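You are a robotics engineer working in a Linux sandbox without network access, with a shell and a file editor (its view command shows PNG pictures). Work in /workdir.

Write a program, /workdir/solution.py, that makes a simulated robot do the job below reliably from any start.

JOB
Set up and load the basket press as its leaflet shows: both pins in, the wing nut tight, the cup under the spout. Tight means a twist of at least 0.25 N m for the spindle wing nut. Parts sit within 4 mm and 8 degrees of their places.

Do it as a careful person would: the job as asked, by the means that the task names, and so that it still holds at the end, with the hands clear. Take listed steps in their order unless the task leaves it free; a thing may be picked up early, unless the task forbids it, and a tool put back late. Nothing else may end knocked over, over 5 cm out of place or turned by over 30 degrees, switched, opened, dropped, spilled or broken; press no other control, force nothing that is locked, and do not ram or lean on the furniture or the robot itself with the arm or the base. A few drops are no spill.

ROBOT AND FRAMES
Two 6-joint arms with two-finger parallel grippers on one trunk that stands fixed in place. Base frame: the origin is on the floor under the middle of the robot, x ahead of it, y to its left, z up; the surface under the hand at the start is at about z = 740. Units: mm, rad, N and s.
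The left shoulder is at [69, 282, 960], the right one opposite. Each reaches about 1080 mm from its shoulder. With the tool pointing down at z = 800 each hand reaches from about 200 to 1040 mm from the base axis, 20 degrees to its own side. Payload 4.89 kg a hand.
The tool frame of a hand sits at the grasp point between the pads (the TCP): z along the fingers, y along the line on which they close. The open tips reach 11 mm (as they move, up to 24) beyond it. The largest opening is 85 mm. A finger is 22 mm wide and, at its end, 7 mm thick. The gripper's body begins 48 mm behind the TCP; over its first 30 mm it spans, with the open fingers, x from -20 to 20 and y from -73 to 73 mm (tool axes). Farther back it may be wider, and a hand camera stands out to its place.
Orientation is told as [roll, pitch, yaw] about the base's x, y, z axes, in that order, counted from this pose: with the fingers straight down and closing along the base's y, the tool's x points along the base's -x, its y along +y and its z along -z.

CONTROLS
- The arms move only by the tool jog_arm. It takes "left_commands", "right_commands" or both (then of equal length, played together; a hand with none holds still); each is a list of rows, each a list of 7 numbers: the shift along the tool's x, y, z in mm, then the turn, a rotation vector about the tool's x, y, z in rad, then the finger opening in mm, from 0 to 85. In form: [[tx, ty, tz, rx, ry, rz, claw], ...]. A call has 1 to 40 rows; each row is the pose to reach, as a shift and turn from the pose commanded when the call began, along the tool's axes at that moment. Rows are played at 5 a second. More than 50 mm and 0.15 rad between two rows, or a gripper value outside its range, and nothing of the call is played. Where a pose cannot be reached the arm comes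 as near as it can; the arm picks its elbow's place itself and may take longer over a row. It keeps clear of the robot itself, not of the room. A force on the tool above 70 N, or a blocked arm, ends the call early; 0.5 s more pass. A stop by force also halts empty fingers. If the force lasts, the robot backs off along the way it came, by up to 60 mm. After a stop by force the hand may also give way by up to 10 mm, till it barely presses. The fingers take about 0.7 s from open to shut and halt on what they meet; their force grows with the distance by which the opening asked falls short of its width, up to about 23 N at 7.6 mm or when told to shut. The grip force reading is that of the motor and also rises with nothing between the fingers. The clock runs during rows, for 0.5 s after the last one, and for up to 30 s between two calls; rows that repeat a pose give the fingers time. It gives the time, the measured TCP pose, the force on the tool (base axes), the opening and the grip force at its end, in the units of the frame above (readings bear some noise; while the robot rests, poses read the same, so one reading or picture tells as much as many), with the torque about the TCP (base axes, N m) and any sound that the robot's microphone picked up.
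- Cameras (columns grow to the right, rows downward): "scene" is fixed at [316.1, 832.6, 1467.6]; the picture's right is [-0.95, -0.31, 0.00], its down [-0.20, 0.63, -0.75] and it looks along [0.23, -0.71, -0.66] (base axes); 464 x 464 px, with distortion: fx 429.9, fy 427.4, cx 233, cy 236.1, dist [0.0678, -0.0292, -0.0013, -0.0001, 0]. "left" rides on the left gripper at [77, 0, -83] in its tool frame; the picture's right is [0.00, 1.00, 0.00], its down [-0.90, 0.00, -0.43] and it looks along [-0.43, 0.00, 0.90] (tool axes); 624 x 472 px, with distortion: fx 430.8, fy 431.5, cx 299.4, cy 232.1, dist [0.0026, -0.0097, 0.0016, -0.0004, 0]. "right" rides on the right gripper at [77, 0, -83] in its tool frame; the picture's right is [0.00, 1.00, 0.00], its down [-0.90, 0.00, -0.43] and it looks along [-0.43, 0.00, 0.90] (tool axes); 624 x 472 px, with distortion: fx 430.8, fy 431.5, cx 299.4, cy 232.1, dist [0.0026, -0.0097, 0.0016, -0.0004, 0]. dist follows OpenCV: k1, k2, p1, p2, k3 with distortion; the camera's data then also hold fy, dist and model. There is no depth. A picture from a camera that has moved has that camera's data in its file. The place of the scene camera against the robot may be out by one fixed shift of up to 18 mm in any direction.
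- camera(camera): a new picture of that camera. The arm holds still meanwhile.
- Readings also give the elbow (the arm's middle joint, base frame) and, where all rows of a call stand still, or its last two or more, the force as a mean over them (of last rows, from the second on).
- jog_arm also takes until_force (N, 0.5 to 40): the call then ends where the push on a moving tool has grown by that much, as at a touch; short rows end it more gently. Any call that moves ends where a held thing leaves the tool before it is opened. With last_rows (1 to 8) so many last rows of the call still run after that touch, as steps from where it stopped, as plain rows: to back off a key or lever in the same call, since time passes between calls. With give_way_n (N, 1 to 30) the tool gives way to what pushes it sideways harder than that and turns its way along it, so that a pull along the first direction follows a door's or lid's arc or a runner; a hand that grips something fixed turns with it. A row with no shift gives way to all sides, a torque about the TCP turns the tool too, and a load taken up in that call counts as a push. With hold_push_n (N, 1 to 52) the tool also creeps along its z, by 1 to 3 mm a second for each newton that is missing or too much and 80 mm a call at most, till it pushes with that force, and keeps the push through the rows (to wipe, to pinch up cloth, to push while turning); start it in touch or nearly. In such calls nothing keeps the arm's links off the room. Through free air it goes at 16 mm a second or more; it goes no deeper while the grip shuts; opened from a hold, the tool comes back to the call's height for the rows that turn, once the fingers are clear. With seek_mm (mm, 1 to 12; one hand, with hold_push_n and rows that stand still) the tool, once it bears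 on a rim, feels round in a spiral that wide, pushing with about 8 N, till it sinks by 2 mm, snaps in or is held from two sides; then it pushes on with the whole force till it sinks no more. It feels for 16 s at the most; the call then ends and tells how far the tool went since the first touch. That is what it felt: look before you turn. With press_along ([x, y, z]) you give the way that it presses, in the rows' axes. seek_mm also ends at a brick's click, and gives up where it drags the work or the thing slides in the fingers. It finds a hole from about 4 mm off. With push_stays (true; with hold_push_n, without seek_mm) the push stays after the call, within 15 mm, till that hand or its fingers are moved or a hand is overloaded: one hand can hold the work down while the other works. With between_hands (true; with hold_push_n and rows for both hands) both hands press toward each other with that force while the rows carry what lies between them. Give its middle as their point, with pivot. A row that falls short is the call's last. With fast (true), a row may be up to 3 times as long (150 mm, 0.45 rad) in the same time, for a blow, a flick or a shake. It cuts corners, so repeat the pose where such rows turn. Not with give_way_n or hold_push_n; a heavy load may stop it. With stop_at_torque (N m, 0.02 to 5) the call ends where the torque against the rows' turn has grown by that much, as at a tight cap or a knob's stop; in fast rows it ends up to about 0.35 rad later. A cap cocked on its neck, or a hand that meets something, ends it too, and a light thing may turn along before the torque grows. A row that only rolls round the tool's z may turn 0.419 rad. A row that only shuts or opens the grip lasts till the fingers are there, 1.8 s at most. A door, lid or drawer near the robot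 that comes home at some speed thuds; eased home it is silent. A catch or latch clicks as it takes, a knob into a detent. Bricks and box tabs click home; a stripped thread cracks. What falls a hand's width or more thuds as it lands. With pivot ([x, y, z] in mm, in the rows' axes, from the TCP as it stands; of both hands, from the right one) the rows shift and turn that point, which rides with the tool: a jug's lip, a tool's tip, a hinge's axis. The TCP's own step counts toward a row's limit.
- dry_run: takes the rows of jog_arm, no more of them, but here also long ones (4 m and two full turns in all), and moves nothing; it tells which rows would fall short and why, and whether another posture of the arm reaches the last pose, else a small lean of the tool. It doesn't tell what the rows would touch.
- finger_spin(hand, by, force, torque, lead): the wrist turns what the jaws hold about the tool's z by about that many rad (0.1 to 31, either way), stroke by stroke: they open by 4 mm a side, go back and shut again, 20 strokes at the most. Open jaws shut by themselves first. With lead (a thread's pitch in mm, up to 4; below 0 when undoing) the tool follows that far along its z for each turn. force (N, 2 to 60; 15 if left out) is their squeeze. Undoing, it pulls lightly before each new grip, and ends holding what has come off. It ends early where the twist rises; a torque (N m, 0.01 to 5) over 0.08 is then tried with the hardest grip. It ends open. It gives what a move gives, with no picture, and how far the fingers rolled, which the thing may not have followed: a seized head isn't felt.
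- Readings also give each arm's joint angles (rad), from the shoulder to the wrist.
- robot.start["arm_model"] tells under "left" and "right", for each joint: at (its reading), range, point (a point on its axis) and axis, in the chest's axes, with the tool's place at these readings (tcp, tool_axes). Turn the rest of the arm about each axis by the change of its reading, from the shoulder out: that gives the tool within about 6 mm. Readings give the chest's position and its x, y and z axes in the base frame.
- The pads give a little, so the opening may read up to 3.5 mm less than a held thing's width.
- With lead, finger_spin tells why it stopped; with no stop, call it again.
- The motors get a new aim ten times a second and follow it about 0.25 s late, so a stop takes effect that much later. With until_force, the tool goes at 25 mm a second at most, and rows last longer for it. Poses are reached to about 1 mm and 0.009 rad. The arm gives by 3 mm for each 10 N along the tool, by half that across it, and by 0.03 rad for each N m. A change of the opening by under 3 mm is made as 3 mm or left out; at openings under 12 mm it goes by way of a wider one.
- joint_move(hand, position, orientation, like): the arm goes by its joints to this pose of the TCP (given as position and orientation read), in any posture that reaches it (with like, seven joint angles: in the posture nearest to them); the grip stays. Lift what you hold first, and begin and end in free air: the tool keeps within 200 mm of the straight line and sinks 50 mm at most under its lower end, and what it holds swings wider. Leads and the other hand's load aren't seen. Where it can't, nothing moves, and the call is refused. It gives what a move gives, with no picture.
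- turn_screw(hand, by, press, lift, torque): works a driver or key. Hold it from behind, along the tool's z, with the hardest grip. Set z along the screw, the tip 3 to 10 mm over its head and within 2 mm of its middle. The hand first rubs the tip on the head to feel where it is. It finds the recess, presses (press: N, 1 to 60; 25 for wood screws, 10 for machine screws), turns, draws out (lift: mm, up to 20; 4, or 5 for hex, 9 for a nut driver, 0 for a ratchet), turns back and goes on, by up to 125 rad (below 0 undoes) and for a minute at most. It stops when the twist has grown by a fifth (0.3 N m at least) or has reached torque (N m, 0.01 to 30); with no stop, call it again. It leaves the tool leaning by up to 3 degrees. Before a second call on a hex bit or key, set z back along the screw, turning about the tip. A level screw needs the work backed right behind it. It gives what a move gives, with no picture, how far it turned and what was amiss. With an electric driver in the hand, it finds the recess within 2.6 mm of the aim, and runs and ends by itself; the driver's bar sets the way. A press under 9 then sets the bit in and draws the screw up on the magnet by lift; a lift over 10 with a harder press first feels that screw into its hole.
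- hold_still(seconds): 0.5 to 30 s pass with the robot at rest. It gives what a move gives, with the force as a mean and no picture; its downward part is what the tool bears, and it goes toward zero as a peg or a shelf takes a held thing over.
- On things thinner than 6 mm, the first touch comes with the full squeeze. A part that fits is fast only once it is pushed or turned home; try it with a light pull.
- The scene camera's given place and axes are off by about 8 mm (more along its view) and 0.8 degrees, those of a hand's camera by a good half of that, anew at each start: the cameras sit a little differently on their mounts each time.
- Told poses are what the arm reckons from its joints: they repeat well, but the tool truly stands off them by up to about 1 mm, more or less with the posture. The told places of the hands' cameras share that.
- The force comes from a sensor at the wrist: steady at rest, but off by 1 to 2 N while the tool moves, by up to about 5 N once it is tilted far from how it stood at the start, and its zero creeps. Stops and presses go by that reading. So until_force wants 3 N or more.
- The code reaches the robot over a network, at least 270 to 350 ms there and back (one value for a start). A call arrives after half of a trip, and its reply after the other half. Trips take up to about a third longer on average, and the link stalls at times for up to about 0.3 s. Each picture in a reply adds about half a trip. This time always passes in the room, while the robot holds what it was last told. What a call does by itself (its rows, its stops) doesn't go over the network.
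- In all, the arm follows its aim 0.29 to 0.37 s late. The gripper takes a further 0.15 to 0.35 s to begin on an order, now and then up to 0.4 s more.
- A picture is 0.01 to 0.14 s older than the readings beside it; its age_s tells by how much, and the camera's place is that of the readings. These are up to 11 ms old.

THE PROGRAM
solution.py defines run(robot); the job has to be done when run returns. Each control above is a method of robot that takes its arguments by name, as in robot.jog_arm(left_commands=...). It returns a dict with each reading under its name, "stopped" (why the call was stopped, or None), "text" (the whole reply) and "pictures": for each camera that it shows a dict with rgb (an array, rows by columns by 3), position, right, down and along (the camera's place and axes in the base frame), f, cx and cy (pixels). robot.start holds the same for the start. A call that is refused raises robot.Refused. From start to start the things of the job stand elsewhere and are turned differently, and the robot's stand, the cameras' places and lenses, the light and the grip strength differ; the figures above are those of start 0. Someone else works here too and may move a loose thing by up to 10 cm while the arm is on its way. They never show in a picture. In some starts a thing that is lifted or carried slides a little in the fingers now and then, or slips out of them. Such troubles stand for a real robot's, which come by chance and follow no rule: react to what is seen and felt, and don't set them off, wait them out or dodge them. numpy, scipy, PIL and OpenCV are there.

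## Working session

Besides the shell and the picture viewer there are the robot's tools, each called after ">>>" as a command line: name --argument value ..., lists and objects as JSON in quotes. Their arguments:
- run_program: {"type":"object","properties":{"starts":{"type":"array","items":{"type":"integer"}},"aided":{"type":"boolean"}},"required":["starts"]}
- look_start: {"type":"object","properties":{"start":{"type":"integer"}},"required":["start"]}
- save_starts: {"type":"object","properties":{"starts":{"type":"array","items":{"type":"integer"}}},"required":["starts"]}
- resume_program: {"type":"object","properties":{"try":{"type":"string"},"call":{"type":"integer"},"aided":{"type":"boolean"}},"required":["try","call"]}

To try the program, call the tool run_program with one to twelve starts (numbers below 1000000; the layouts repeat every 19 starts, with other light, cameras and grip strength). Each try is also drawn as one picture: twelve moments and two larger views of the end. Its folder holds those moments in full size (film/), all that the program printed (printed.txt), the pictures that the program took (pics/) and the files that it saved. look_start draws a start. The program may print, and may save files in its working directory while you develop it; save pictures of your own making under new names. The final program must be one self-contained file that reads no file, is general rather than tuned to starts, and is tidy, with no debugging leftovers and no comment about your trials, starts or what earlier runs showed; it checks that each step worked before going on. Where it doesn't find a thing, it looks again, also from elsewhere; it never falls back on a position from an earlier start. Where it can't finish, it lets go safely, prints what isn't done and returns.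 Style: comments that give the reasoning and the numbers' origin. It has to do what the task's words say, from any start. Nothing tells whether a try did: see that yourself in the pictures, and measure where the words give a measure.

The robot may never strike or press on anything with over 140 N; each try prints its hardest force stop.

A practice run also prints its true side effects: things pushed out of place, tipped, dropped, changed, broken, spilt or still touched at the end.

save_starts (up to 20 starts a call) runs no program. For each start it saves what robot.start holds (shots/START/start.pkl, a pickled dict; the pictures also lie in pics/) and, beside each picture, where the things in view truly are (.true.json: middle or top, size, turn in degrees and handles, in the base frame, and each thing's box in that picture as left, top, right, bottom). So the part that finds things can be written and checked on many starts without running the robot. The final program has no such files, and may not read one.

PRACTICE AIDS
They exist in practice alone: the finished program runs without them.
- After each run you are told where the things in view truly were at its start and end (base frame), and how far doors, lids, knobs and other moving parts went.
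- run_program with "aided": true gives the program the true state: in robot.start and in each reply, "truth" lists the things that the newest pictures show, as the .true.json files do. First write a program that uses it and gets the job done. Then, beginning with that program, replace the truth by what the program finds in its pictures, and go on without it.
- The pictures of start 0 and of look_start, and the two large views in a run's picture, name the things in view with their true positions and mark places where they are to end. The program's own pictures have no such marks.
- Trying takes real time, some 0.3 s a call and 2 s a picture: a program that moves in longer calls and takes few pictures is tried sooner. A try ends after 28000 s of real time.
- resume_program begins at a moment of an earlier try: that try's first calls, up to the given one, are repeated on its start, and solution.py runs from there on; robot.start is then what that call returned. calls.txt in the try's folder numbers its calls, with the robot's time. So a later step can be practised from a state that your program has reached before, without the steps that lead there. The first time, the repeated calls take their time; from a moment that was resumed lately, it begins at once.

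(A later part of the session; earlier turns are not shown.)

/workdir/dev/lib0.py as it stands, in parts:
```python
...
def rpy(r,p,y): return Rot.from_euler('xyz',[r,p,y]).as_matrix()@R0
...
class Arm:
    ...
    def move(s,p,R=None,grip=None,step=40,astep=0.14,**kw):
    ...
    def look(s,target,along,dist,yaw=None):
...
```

```bash
cd /workdir; ls runs/003_start0 runs/003_start0/pics; python3 - <<'E'
import cv2,glob,numpy as np
fs=sorted(glob.glob('/workdir/runs/003_start0/pics/*_left.png'))
print(fs)
ims=[cv2.rotate(cv2.imread(f),cv2.ROTATE_180) for f in fs]
cv2.imwrite('/workdir/view/m.png',cv2.resize(ims[-13],None,fx=2,fy=2,interpolation=cv2.INTER_CUBIC))
E
```

```text
runs/003_start0:
calls.txt
film
film.png
pics
printed.txt
solution.py

runs/003_start0/pics:
000_left.json
000_left.png
000_right.json
000_right.png
000_scene.json
000_scene.png
003_left.json
003_left.png
006_left.json
006_left.png
008_left.json
008_left.png
010_left.json
010_left.png
013_left.json
013_left.png
015_left.json
015_left.png
018_left.json
018_left.png
020_left.json
020_left.png
022_left.json
022_left.png
025_left.json
025_left.png
027_left.json
027_left.png
029_left.json
029_left.png
032_left.json
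032_left.png
['/workdir/runs/003_start0/pics/000_left.png', '/workdir/runs/003_start0/pics/003_left.png', '/workdir/runs/003_start0/pics/006_left.png', '/workdir/runs/003_start0/pics/008_left.png', '/workdir/runs/003_start0/pics/010_left.png', '/workdir/runs/003_start0/pics/013_left.png', '/workdir/runs/003_start0/pics/015_left.png', '/workdir/runs/003_start0/pics/018_left.png', '/workdir/runs/003_start0/pics/020_left.png', '/workdir/runs/003_start0/pics/022_left.png', '/workdir/runs/003_start0/pics/025_left.png', '/workdir/runs/003_start0/pics/027_left.png', '/workdir/runs/003_start0/pics/029_left.png', '/workdir/runs/003_start0/pics/032_left.png']
```

View /workdir/view/m.png

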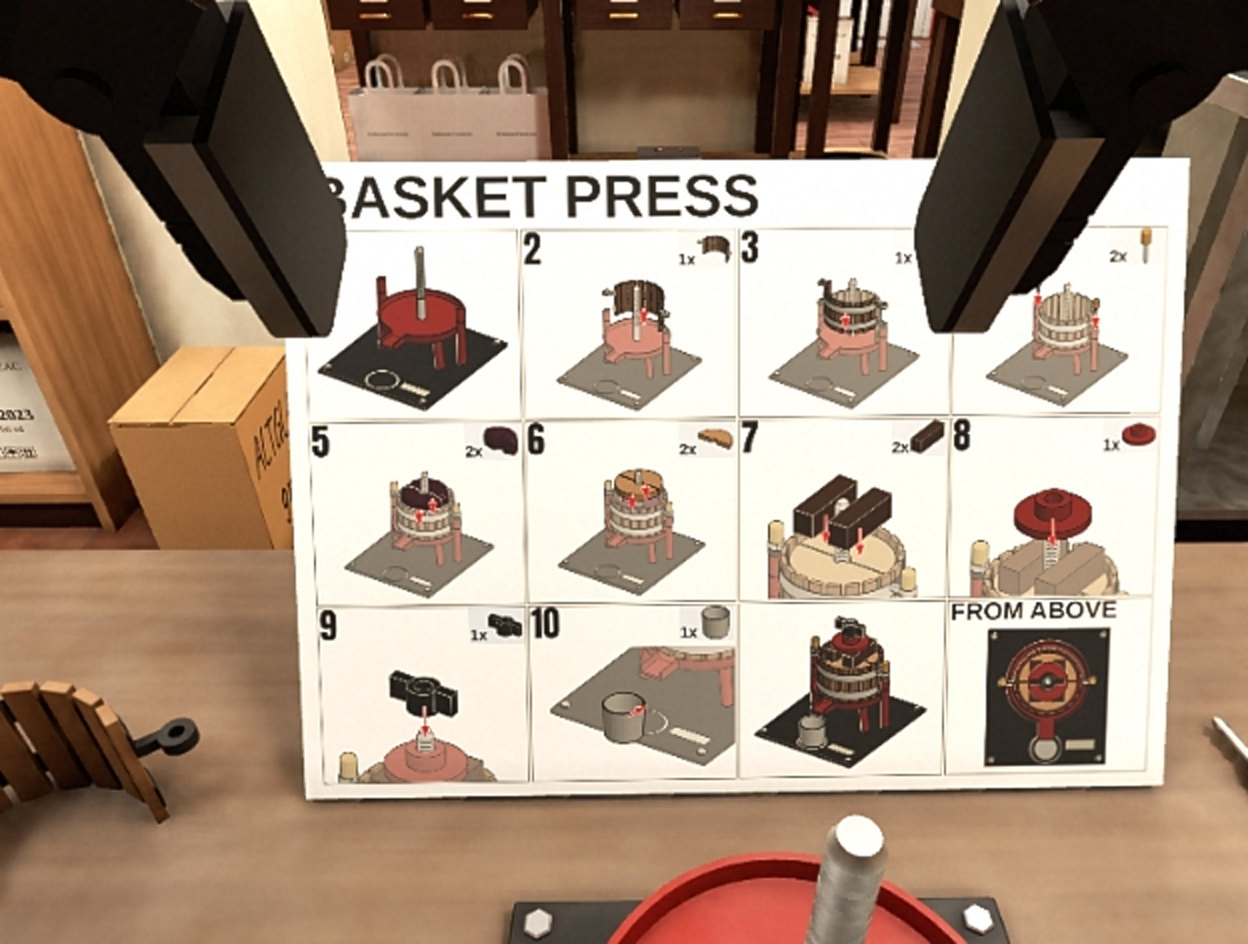

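```bash
cd /workdir; python3 - <<'E'
import cv2,glob,numpy as np
fs=sorted(glob.glob('/workdir/runs/003_start0/pics/*_left.png'))
ims=[cv2.rotate(cv2.imread(f),cv2.ROTATE_180) for f in fs][-12:]
up=lambda i: cv2.resize(i,None,fx=1.5,fy=1.5,interpolation=cv2.INTER_CUBIC)
cv2.imwrite('/workdir/view/m1.png',np.vstack([np.hstack([up(ims[1]),up(ims[3])]),np.hstack([up(ims[5]),up(ims[7])])]))
cv2.imwrite('/workdir/view/m2.png',np.hstack([cv2.resize(ims[9][120:400,100:550],None,fx=2.2,fy=2.2,interpolation=cv2.INTER_CUBIC),cv2.resize(ims[11][120:400,100:500],None,fx=2.2,fy=2.2,interpolation=cv2.INTER_CUBIC)]))
E
```

```text
(no output)
```

View /workdir/view/m1.png

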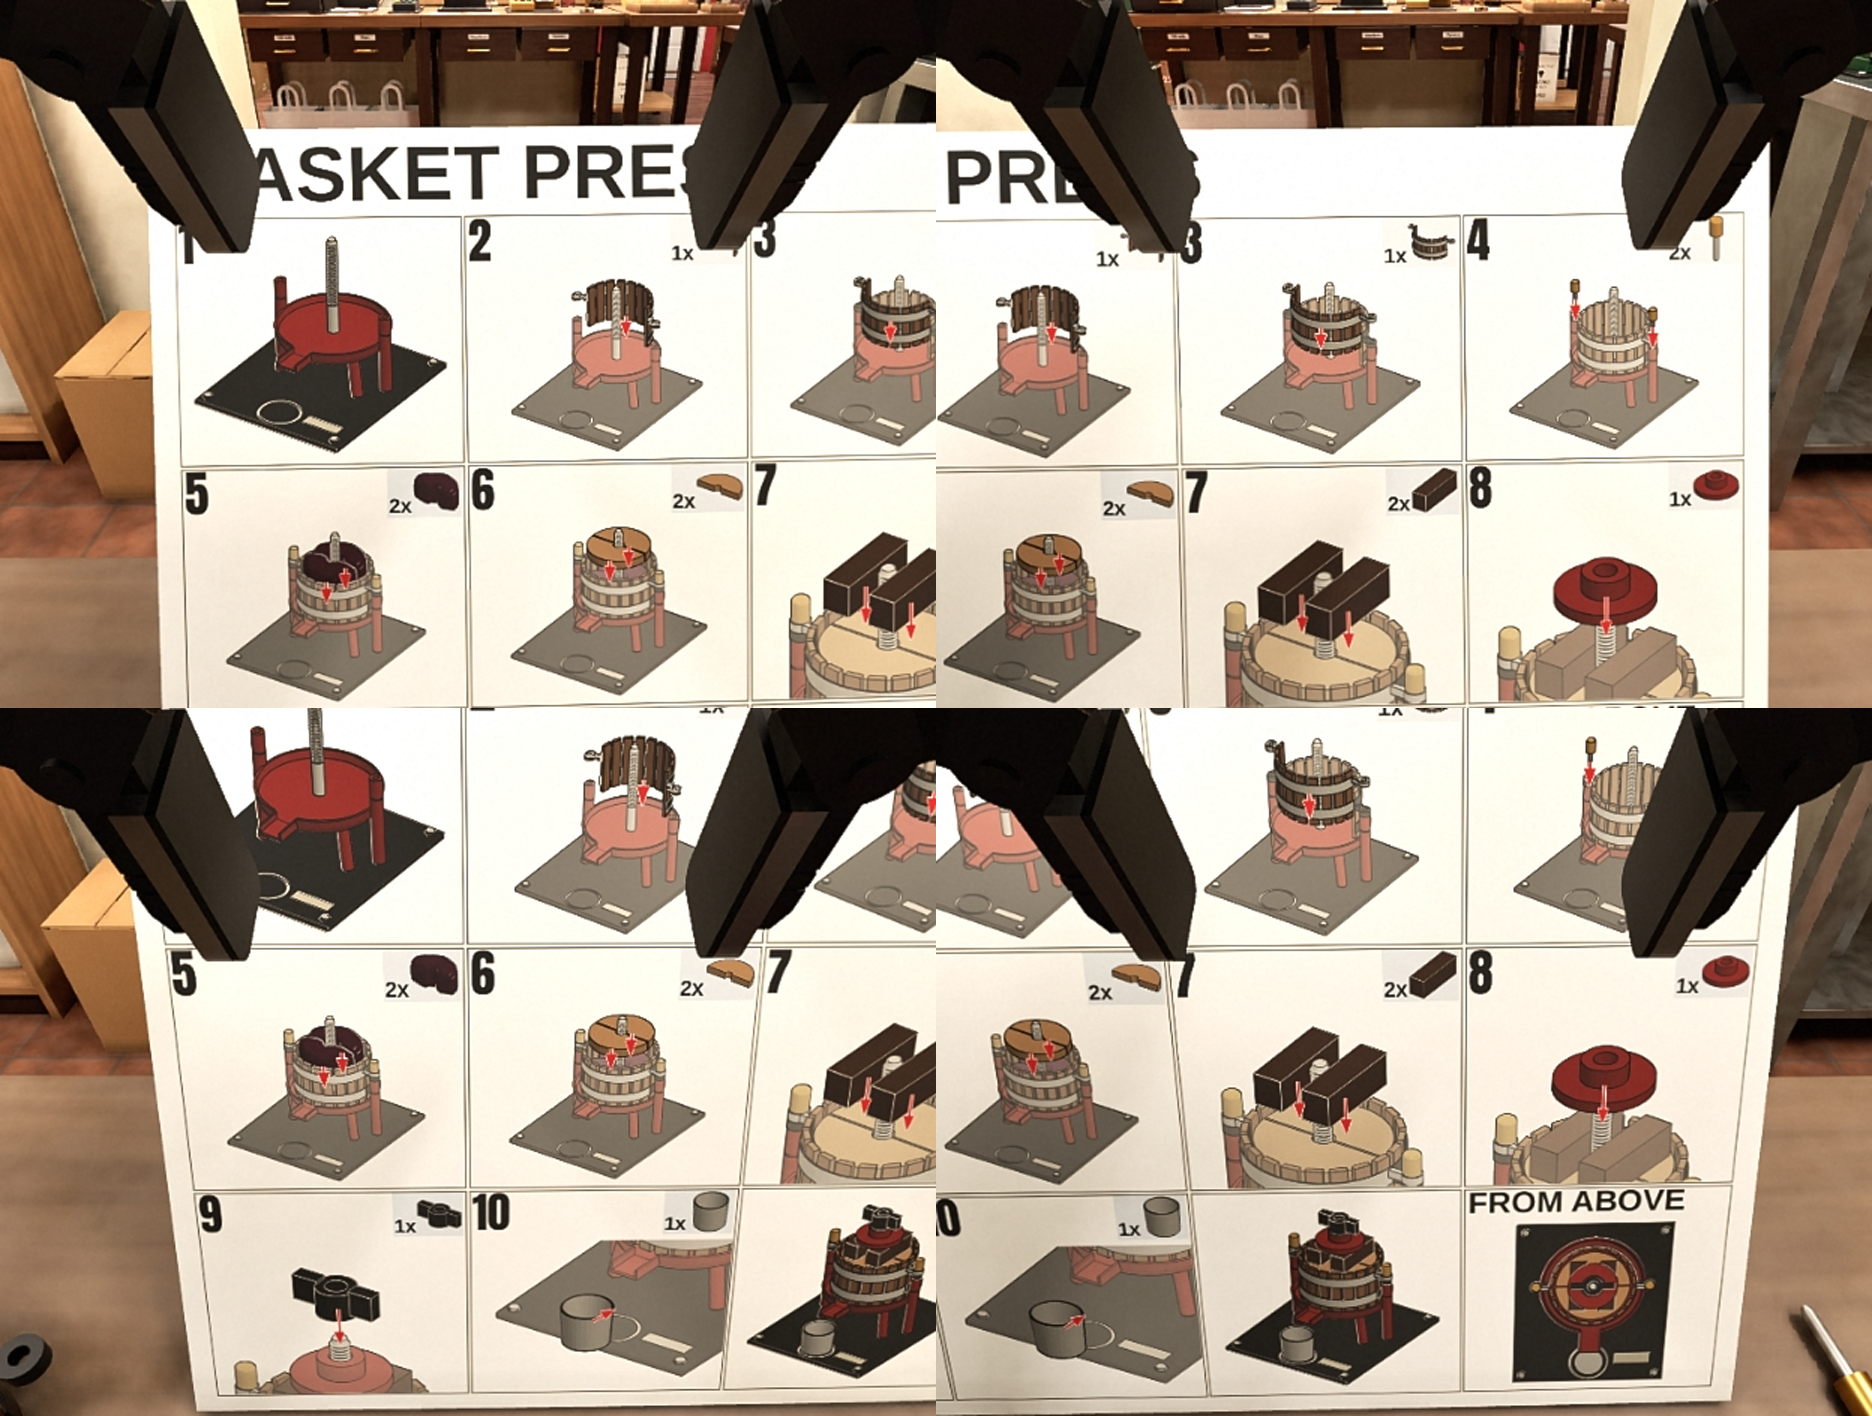

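View /workdir/view/m2.png

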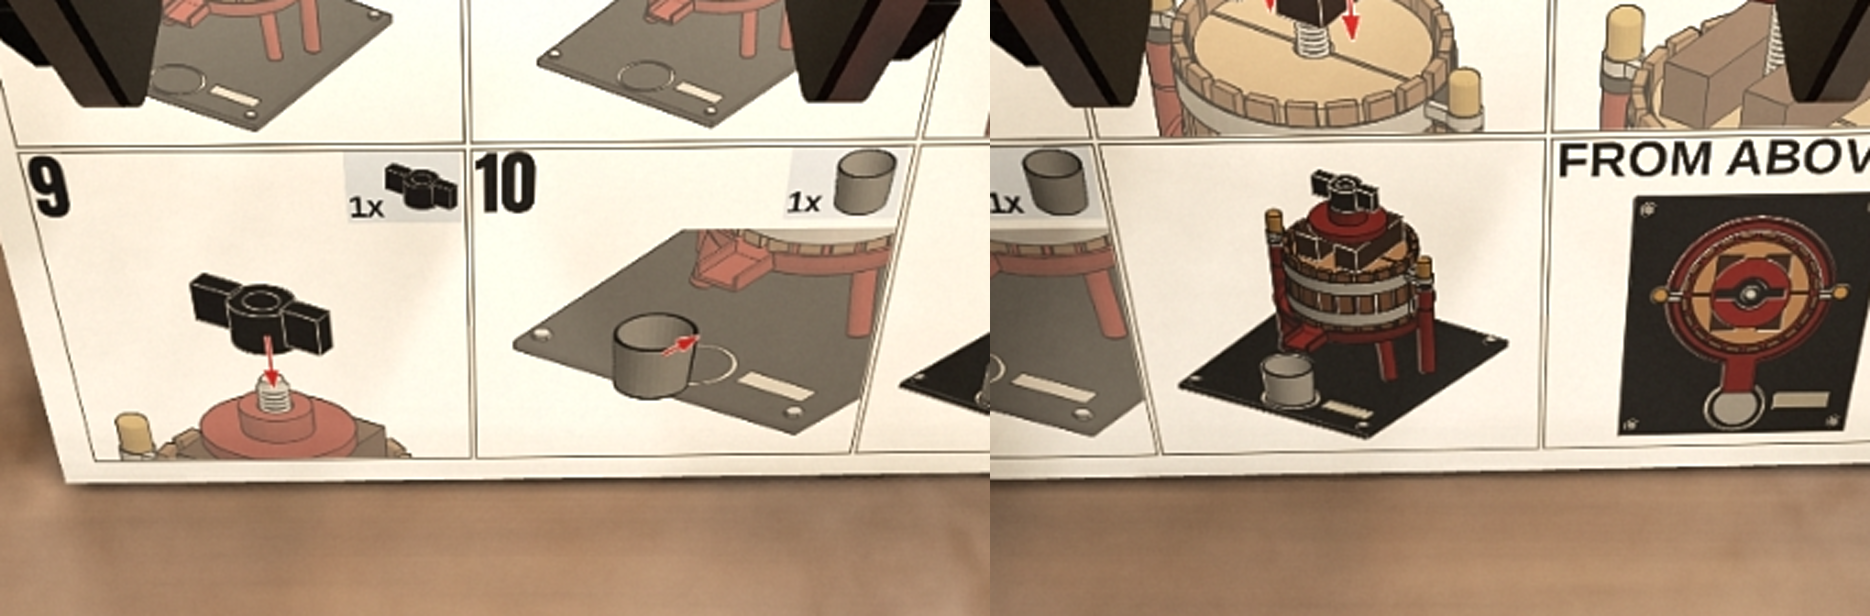

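```bash
cd /workdir; cat > dev/e2.py <<'E'
def run(robot):
    L=Arm(robot,'left'); Rr=Arm(robot,'right')
    log=[]
    def shot(A,tag,target,el,az,dist,yaw=None):
        a=[np.cos(el)*np.cos(az),np.cos(el)*np.sin(az),-np.sin(el)]
        p,R=A.look(target,a,dist,az if yaw is None else yaw)
        A.move(p,R)
        r=robot.camera(camera=A.side)
        pic=r['pictures'][A.side]
        log.append(dict(tag=tag,side=A.side,pic=pic,p=r[A.side+'_position'],o=r[A.side+'_orientation'],q=r[A.side+'_joint angles'],truth=r.get('truth')))
        print(tag,np.round(p),np.round(A.p-p,1))
    Rr.move([450,-400,1170])
    C=[640,60,790]
    H=np.pi/2
    for az in (0,0.7,1.5,-0.7,-1.5): shot(L,'press',C,1.3,az,340)
    for az in (-1.5,-0.8,0,0.8): shot(L,'press',[650,60,830],0.85,az,290)
    L.move(L.p+[0,0,80])
    shot(L,'press',[660,60,830],H,0,290)
    for az in (0,-0.8,0.8): shot(L,'silver',[613,275,780],1.0,az,240)
    shot(L,'silver',[613,275,780],H,0,240)
    shot(L,'silver',[613,275,780],H,1.4,240)
    shot(L,'black',[758,398,780],H,0,240)
    for az in (0,0.8,-0.6): shot(L,'black',[758,398,780],0.9,az,240)
    shot(L,'cup',[576,452,760],H,0,200)
    shot(L,'cup',[576,452,760],0.9,0,200)
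    shot(L,'bag',[405,446,760],H,0,220)
    shot(L,'bag',[405,446,760],0.9,0,220)
    shot(L,'bag',[405,446,760],0.9,1.2,220)
    shot(L,'bag',[405,446,760],0.9,-1.2,220)
    shot(L,'bag',[494,274,760],H,0,220)
    L.move([450,450,1150],rpy(0,0,0))
    for az in (0,0.8,1.5): shot(Rr,'press',C,1.3,az,340)
    for az in (1.5,0.8,0): shot(Rr,'press',[650,60,830],0.85,az,290)
    Rr.move(Rr.p+[0,-50,80])
    for tag,t in (('nut',[638,-101,750]),('plate',[603,-199,750]),('pin',[496,-271,747]),('board',[409,-186,750]),('block',[436,-92,750]),('pinblock',[715,-255,755]),('pin',[798,-198,747])):
        shot(Rr,tag,t,1.3 if tag=='nut' else H,0,200)
        shot(Rr,tag,t,0.9,0,190)
    pickle.dump(log,open('log.pkl','wb'))
E
cat dev/lib0.py dev/e2.py > solution.py
```

```text
(no output)
```

>>> run_program --starts '[0]' --aided true

```text
start 0: the program crashed; ended at 5 s after 3 calls; force stops 0; side effects: none; picture: runs/004_start0/film.png
truly, at the start (base frame, mm): black-hooped basket half middle [758.0, 398.0, 776.0], turned -54.0 degrees; silver-hooped basket half middle [613.0, 275.0, 776.0], turned 85.0 degrees; basket pin middle [798.0, -198.0, 747.0], turned -80.0 degrees; mash bag middle [494.0, 274.0, 766.0], turned -139.0 degrees; half-moon board middle [517.0, -110.0, 747.0], turned -90.0 degrees; press block middle [364.0, 52.0, 753.0], turned 55.0 degrees; basket pin middle [496.0, -271.0, 747.0], turned 52.0 degrees; mash bag middle [405.0, 446.0, 766.0], turned 180.0 degrees; half-moon board middle [409.0, -186.0, 747.0], turned -22.0 degrees; press block middle [436.0, -92.0, 753.0], turned 141.0 degrees; thrust plate middle [603.0, -199.0, 751.0], turned -15.0 degrees; must cup middle [576.0, 452.0, 761.0], turned 137.0 degrees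; spindle wing nut middle [638.0, -101.0, 752.0], turned -62.0 degrees
truly, at the end (base frame, mm): black-hooped basket half middle [758.0, 398.0, 776.0], turned -54.0 degrees; silver-hooped basket half middle [613.0, 275.0, 776.0], turned 85.0 degrees; basket pin middle [798.0, -198.0, 747.0], turned -80.0 degrees; mash bag middle [494.0, 274.0, 766.0], turned -139.0 degrees; half-moon board middle [517.0, -110.0, 747.0], turned -90.0 degrees; press block middle [364.0, 52.0, 753.0], turned 55.0 degrees; basket pin middle [496.0, -271.0, 747.0], turned 52.0 degrees; mash bag middle [405.0, 446.0, 766.0], turned 180.0 degrees; half-moon board middle [409.0, -186.0, 747.0], turned -22.0 degrees; press block middle [436.0, -92.0, 753.0], turned 141.0 degrees; thrust plate middle [603.0, -199.0, 751.0], turned -15.0 degrees; must cup middle [576.0, 452.0, 761.0], turned 137.0 degrees; spindle wing nut middle [638.0, -101.0, 752.0], turned -62.0 degrees; press leaflet middle [878.0, 63.0, 873.0], turned -89.0 degrees; siphon leaflet middle [571.0, -560.0, 873.0], turned 90.0 degrees; pin block middle [715.0, -255.0, 751.0], turned -90.0 degrees
Traceback (most recent call last):
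  File "solution.py", line 54, in run
    for az in (0,0.7,1.5,-0.7,-1.5): shot(L,'press',C,1.3,az,340)
                                     ~~~~^^^^^^^^^^^^^^^^^^^^^^^^
  File "solution.py", line 49, in shot
    log.append(dict(tag=tag,side=A.side,pic=pic,p=r[A.side+'_position'],o=r[A.side+'_orientation'],q=r[A.side+'_joint angles'],truth=r.get('truth')))
                                                  ~^^^^^^^^^^^^^^^^^^^^
KeyError: 'left_position'
```

```bash
cd /workdir; sed -i "s/p=r\[A.side+'_position'\],o=r\[A.side+'_orientation'\],q=r\[A.side+'_joint angles'\]/p=A.r[A.side+'_position'],o=A.r[A.side+'_orientation'],q=A.r[A.side+'_joint angles'],keys=list(r.keys()),text=r['text']/" dev/e2.py; cat dev/lib0.py dev/e2.py > solution.py
```

```text
(no output)
```

>>> run_program --starts '[0]' --aided true

```text
start 0: the program ran to its end; ended at 144 s after 96 calls; force stops 0; side effects: none; picture: runs/005_start0/film.png
truly, at the start (base frame, mm): black-hooped basket half middle [758.0, 398.0, 776.0], turned -54.0 degrees; silver-hooped basket half middle [613.0, 275.0, 776.0], turned 85.0 degrees; basket pin middle [798.0, -198.0, 747.0], turned -80.0 degrees; mash bag middle [494.0, 274.0, 766.0], turned -139.0 degrees; half-moon board middle [517.0, -110.0, 747.0], turned -90.0 degrees; press block middle [364.0, 52.0, 753.0], turned 55.0 degrees; basket pin middle [496.0, -271.0, 747.0], turned 52.0 degrees; mash bag middle [405.0, 446.0, 766.0], turned 180.0 degrees; half-moon board middle [409.0, -186.0, 747.0], turned -22.0 degrees; press block middle [436.0, -92.0, 753.0], turned 141.0 degrees; thrust plate middle [603.0, -199.0, 751.0], turned -15.0 degrees; must cup middle [576.0, 452.0, 761.0], turned 137.0 degrees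; spindle wing nut middle [638.0, -101.0, 752.0], turned -62.0 degrees
truly, at the end (base frame, mm): black-hooped basket half middle [758.0, 398.0, 776.0], turned -54.0 degrees; silver-hooped basket half middle [613.0, 275.0, 776.0], turned 85.0 degrees; basket pin middle [798.0, -198.0, 747.0], turned -80.0 degrees; mash bag middle [494.0, 274.0, 766.0], turned -139.0 degrees; half-moon board middle [517.0, -110.0, 747.0], turned -90.0 degrees; press block middle [364.0, 52.0, 753.0], turned 55.0 degrees; basket pin middle [496.0, -271.0, 747.0], turned 52.0 degrees; mash bag middle [405.0, 446.0, 766.0], turned 180.0 degrees; half-moon board middle [409.0, -186.0, 747.0], turned -22.0 degrees; press block middle [436.0, -92.0, 753.0], turned 141.0 degrees; thrust plate middle [603.0, -199.0, 751.0], turned -15.0 degrees; must cup middle [576.0, 452.0, 761.0], turned 137.0 degrees; pin block middle [715.0, -255.0, 751.0], turned -90.0 degrees; press leaflet middle [883.0, 65.0, 873.0], turned -88.0 degrees; siphon leaflet middle [572.0, -560.0, 873.0], turned 90.0 degrees; thrust collar middle [495.0, 525.0, 744.0], turned -90.0 degrees
press [ 610.   60. 1022.] [ 0.2 -0.4 -0.1]
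press [ 617.   41. 1022.] [-0.5  0.2  0.1]
press [ 638.   31. 1022.] [ 0.1  0.4 -0.5]
press [ 617.   79. 1022.] [0.3 0.5 0.2]
press [ 638.   89. 1022.] [-0.3 -0.9  0.2]
press [643. 155. 989.] [0.4 0.2 0.7]
press [584. 128. 989.] [ 0.1  0.1 -0.4]
press [555.  60. 989.] [-0.5  0.4  0.3]
press [584.  -8. 989.] [ 0.1 -0.1  0.3]
press [ 694.   60. 1012.] [-0.2 -0.8  0.6]
silver [570. 275. 909.] [0.2 0.2 0.3]
silver [583. 306. 909.] [-0.2  0.4 -0. ]
silver [583. 244. 909.] [ 0.3 -0.1 -0.8]
silver [647. 275. 912.] [-0.7 -0.1  1.1]
silver [619. 308. 912.] [ 0.7  0.5 -0.6]
black [792. 398. 912.] [-0.5  0.   0.5]
black [702. 398. 904.] [-0.2 -0.1  0.3]
black [719. 358. 904.] [ 0.  -0.  -0.3]
black [712. 429. 904.] [-0.   0.  -0.2]
cup [610. 452. 852.] [-0.3  0.4  1.1]
cup [545. 452. 853.] [ 0.  -0.1 -0.1]
bag [439. 446. 872.] [ 0.3 -0.1 -0.1]
bag [362. 446. 869.] [-0.6  0.1  0.1]
bag [389. 406. 869.] [ 0.  -0.1 -0.3]
bag [389. 486. 869.] [ 0.2  0.1 -0. ]
bag [528. 274. 872.] [-0.1 -0.4 -0. ]
press [ 610.   60. 1022.] [ 0.3  0.1 -1.4]
press [ 619.   39. 1022.] [ 0.1 -0.3 -0.1]
press [ 638.   31. 1022.] [-0.5 -0.   0.3]
press [643. -35. 989.] [-0.1  0.1 -0.1]
press [584.  -8. 989.] [ 0.5 -0.4 -0.2]
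press [555.  60. 989.] [-0.2  0.9  0.5]
nut [ 646. -101.  848.] [-0.3 -0.6  0.7]
nut [ 613. -101.  835.] [-0.1 -0.7 -0. ]
plate [ 637. -199.  842.] [-0.2  0.4 -0. ]
plate [ 578. -199.  835.] [-0.2  0.7 -0.5]
pin [ 530. -271.  839.] [0.2 0.  0.6]
pin [ 471. -271.  832.] [ 0.3 -0.7 -0.1]
board [ 443. -186.  842.] [-0.2  0.9  1. ]
board [ 384. -186.  835.] [ 0.4  0.  -0.6]
block [470. -92. 842.] [-0.5 -0.4  0.2]
block [411. -92. 835.] [ 0.3  0.2 -0.5]
pinblock [ 749. -255.  847.] [-1.1 -0.8 -1. ]
pinblock [ 690. -255.  840.] [ 0.5 -0.2  2.3]
pin [ 832. -198.  839.] [0.5 0.4 1.5]
pin [ 773. -198.  832.] [-0.7 -0.3 -3.2]
```

```bash
cd /workdir; ls runs/005_start0; python3 - <<'E'
import cv2,pickle,numpy as np
log=pickle.load(open('/workdir/runs/005_start0/log.pkl','rb'))
print(log[0]['keys'],log[0]['text'])
def M(idx,cols,out):
    ims=[]
    for i in idx:
        im=np.ascontiguousarray(log[i]['pic']['rgb'][::-1,::-1,::-1]); cv2.putText(im,str(i),(3,20),0,0.7,(0,255,0),2); ims.append(im)
    while len(ims)%cols: ims.append(ims[0]*0)
    cv2.imwrite(out,np.vstack([np.hstack(ims[k:k+cols]) for k in range(0,len(ims),cols)]))
M([0,2,5,6,7,8,9,29,30],3,'/workdir/view/m1.png')
M(range(10,19),3,'/workdir/view/m2.png')
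M([19,20,21,22,23,24,25,32,33],3,'/workdir/view/m3.png')
M([34,35,36,37,38,39,40,41,42],3,'/workdir/view/m4.png')
E
```

```text
calls.txt
film
film.png
log.pkl
pics
printed.txt
solution.py
['stopped', 'text', 'taken', 'truth', 'pictures'] taken
```

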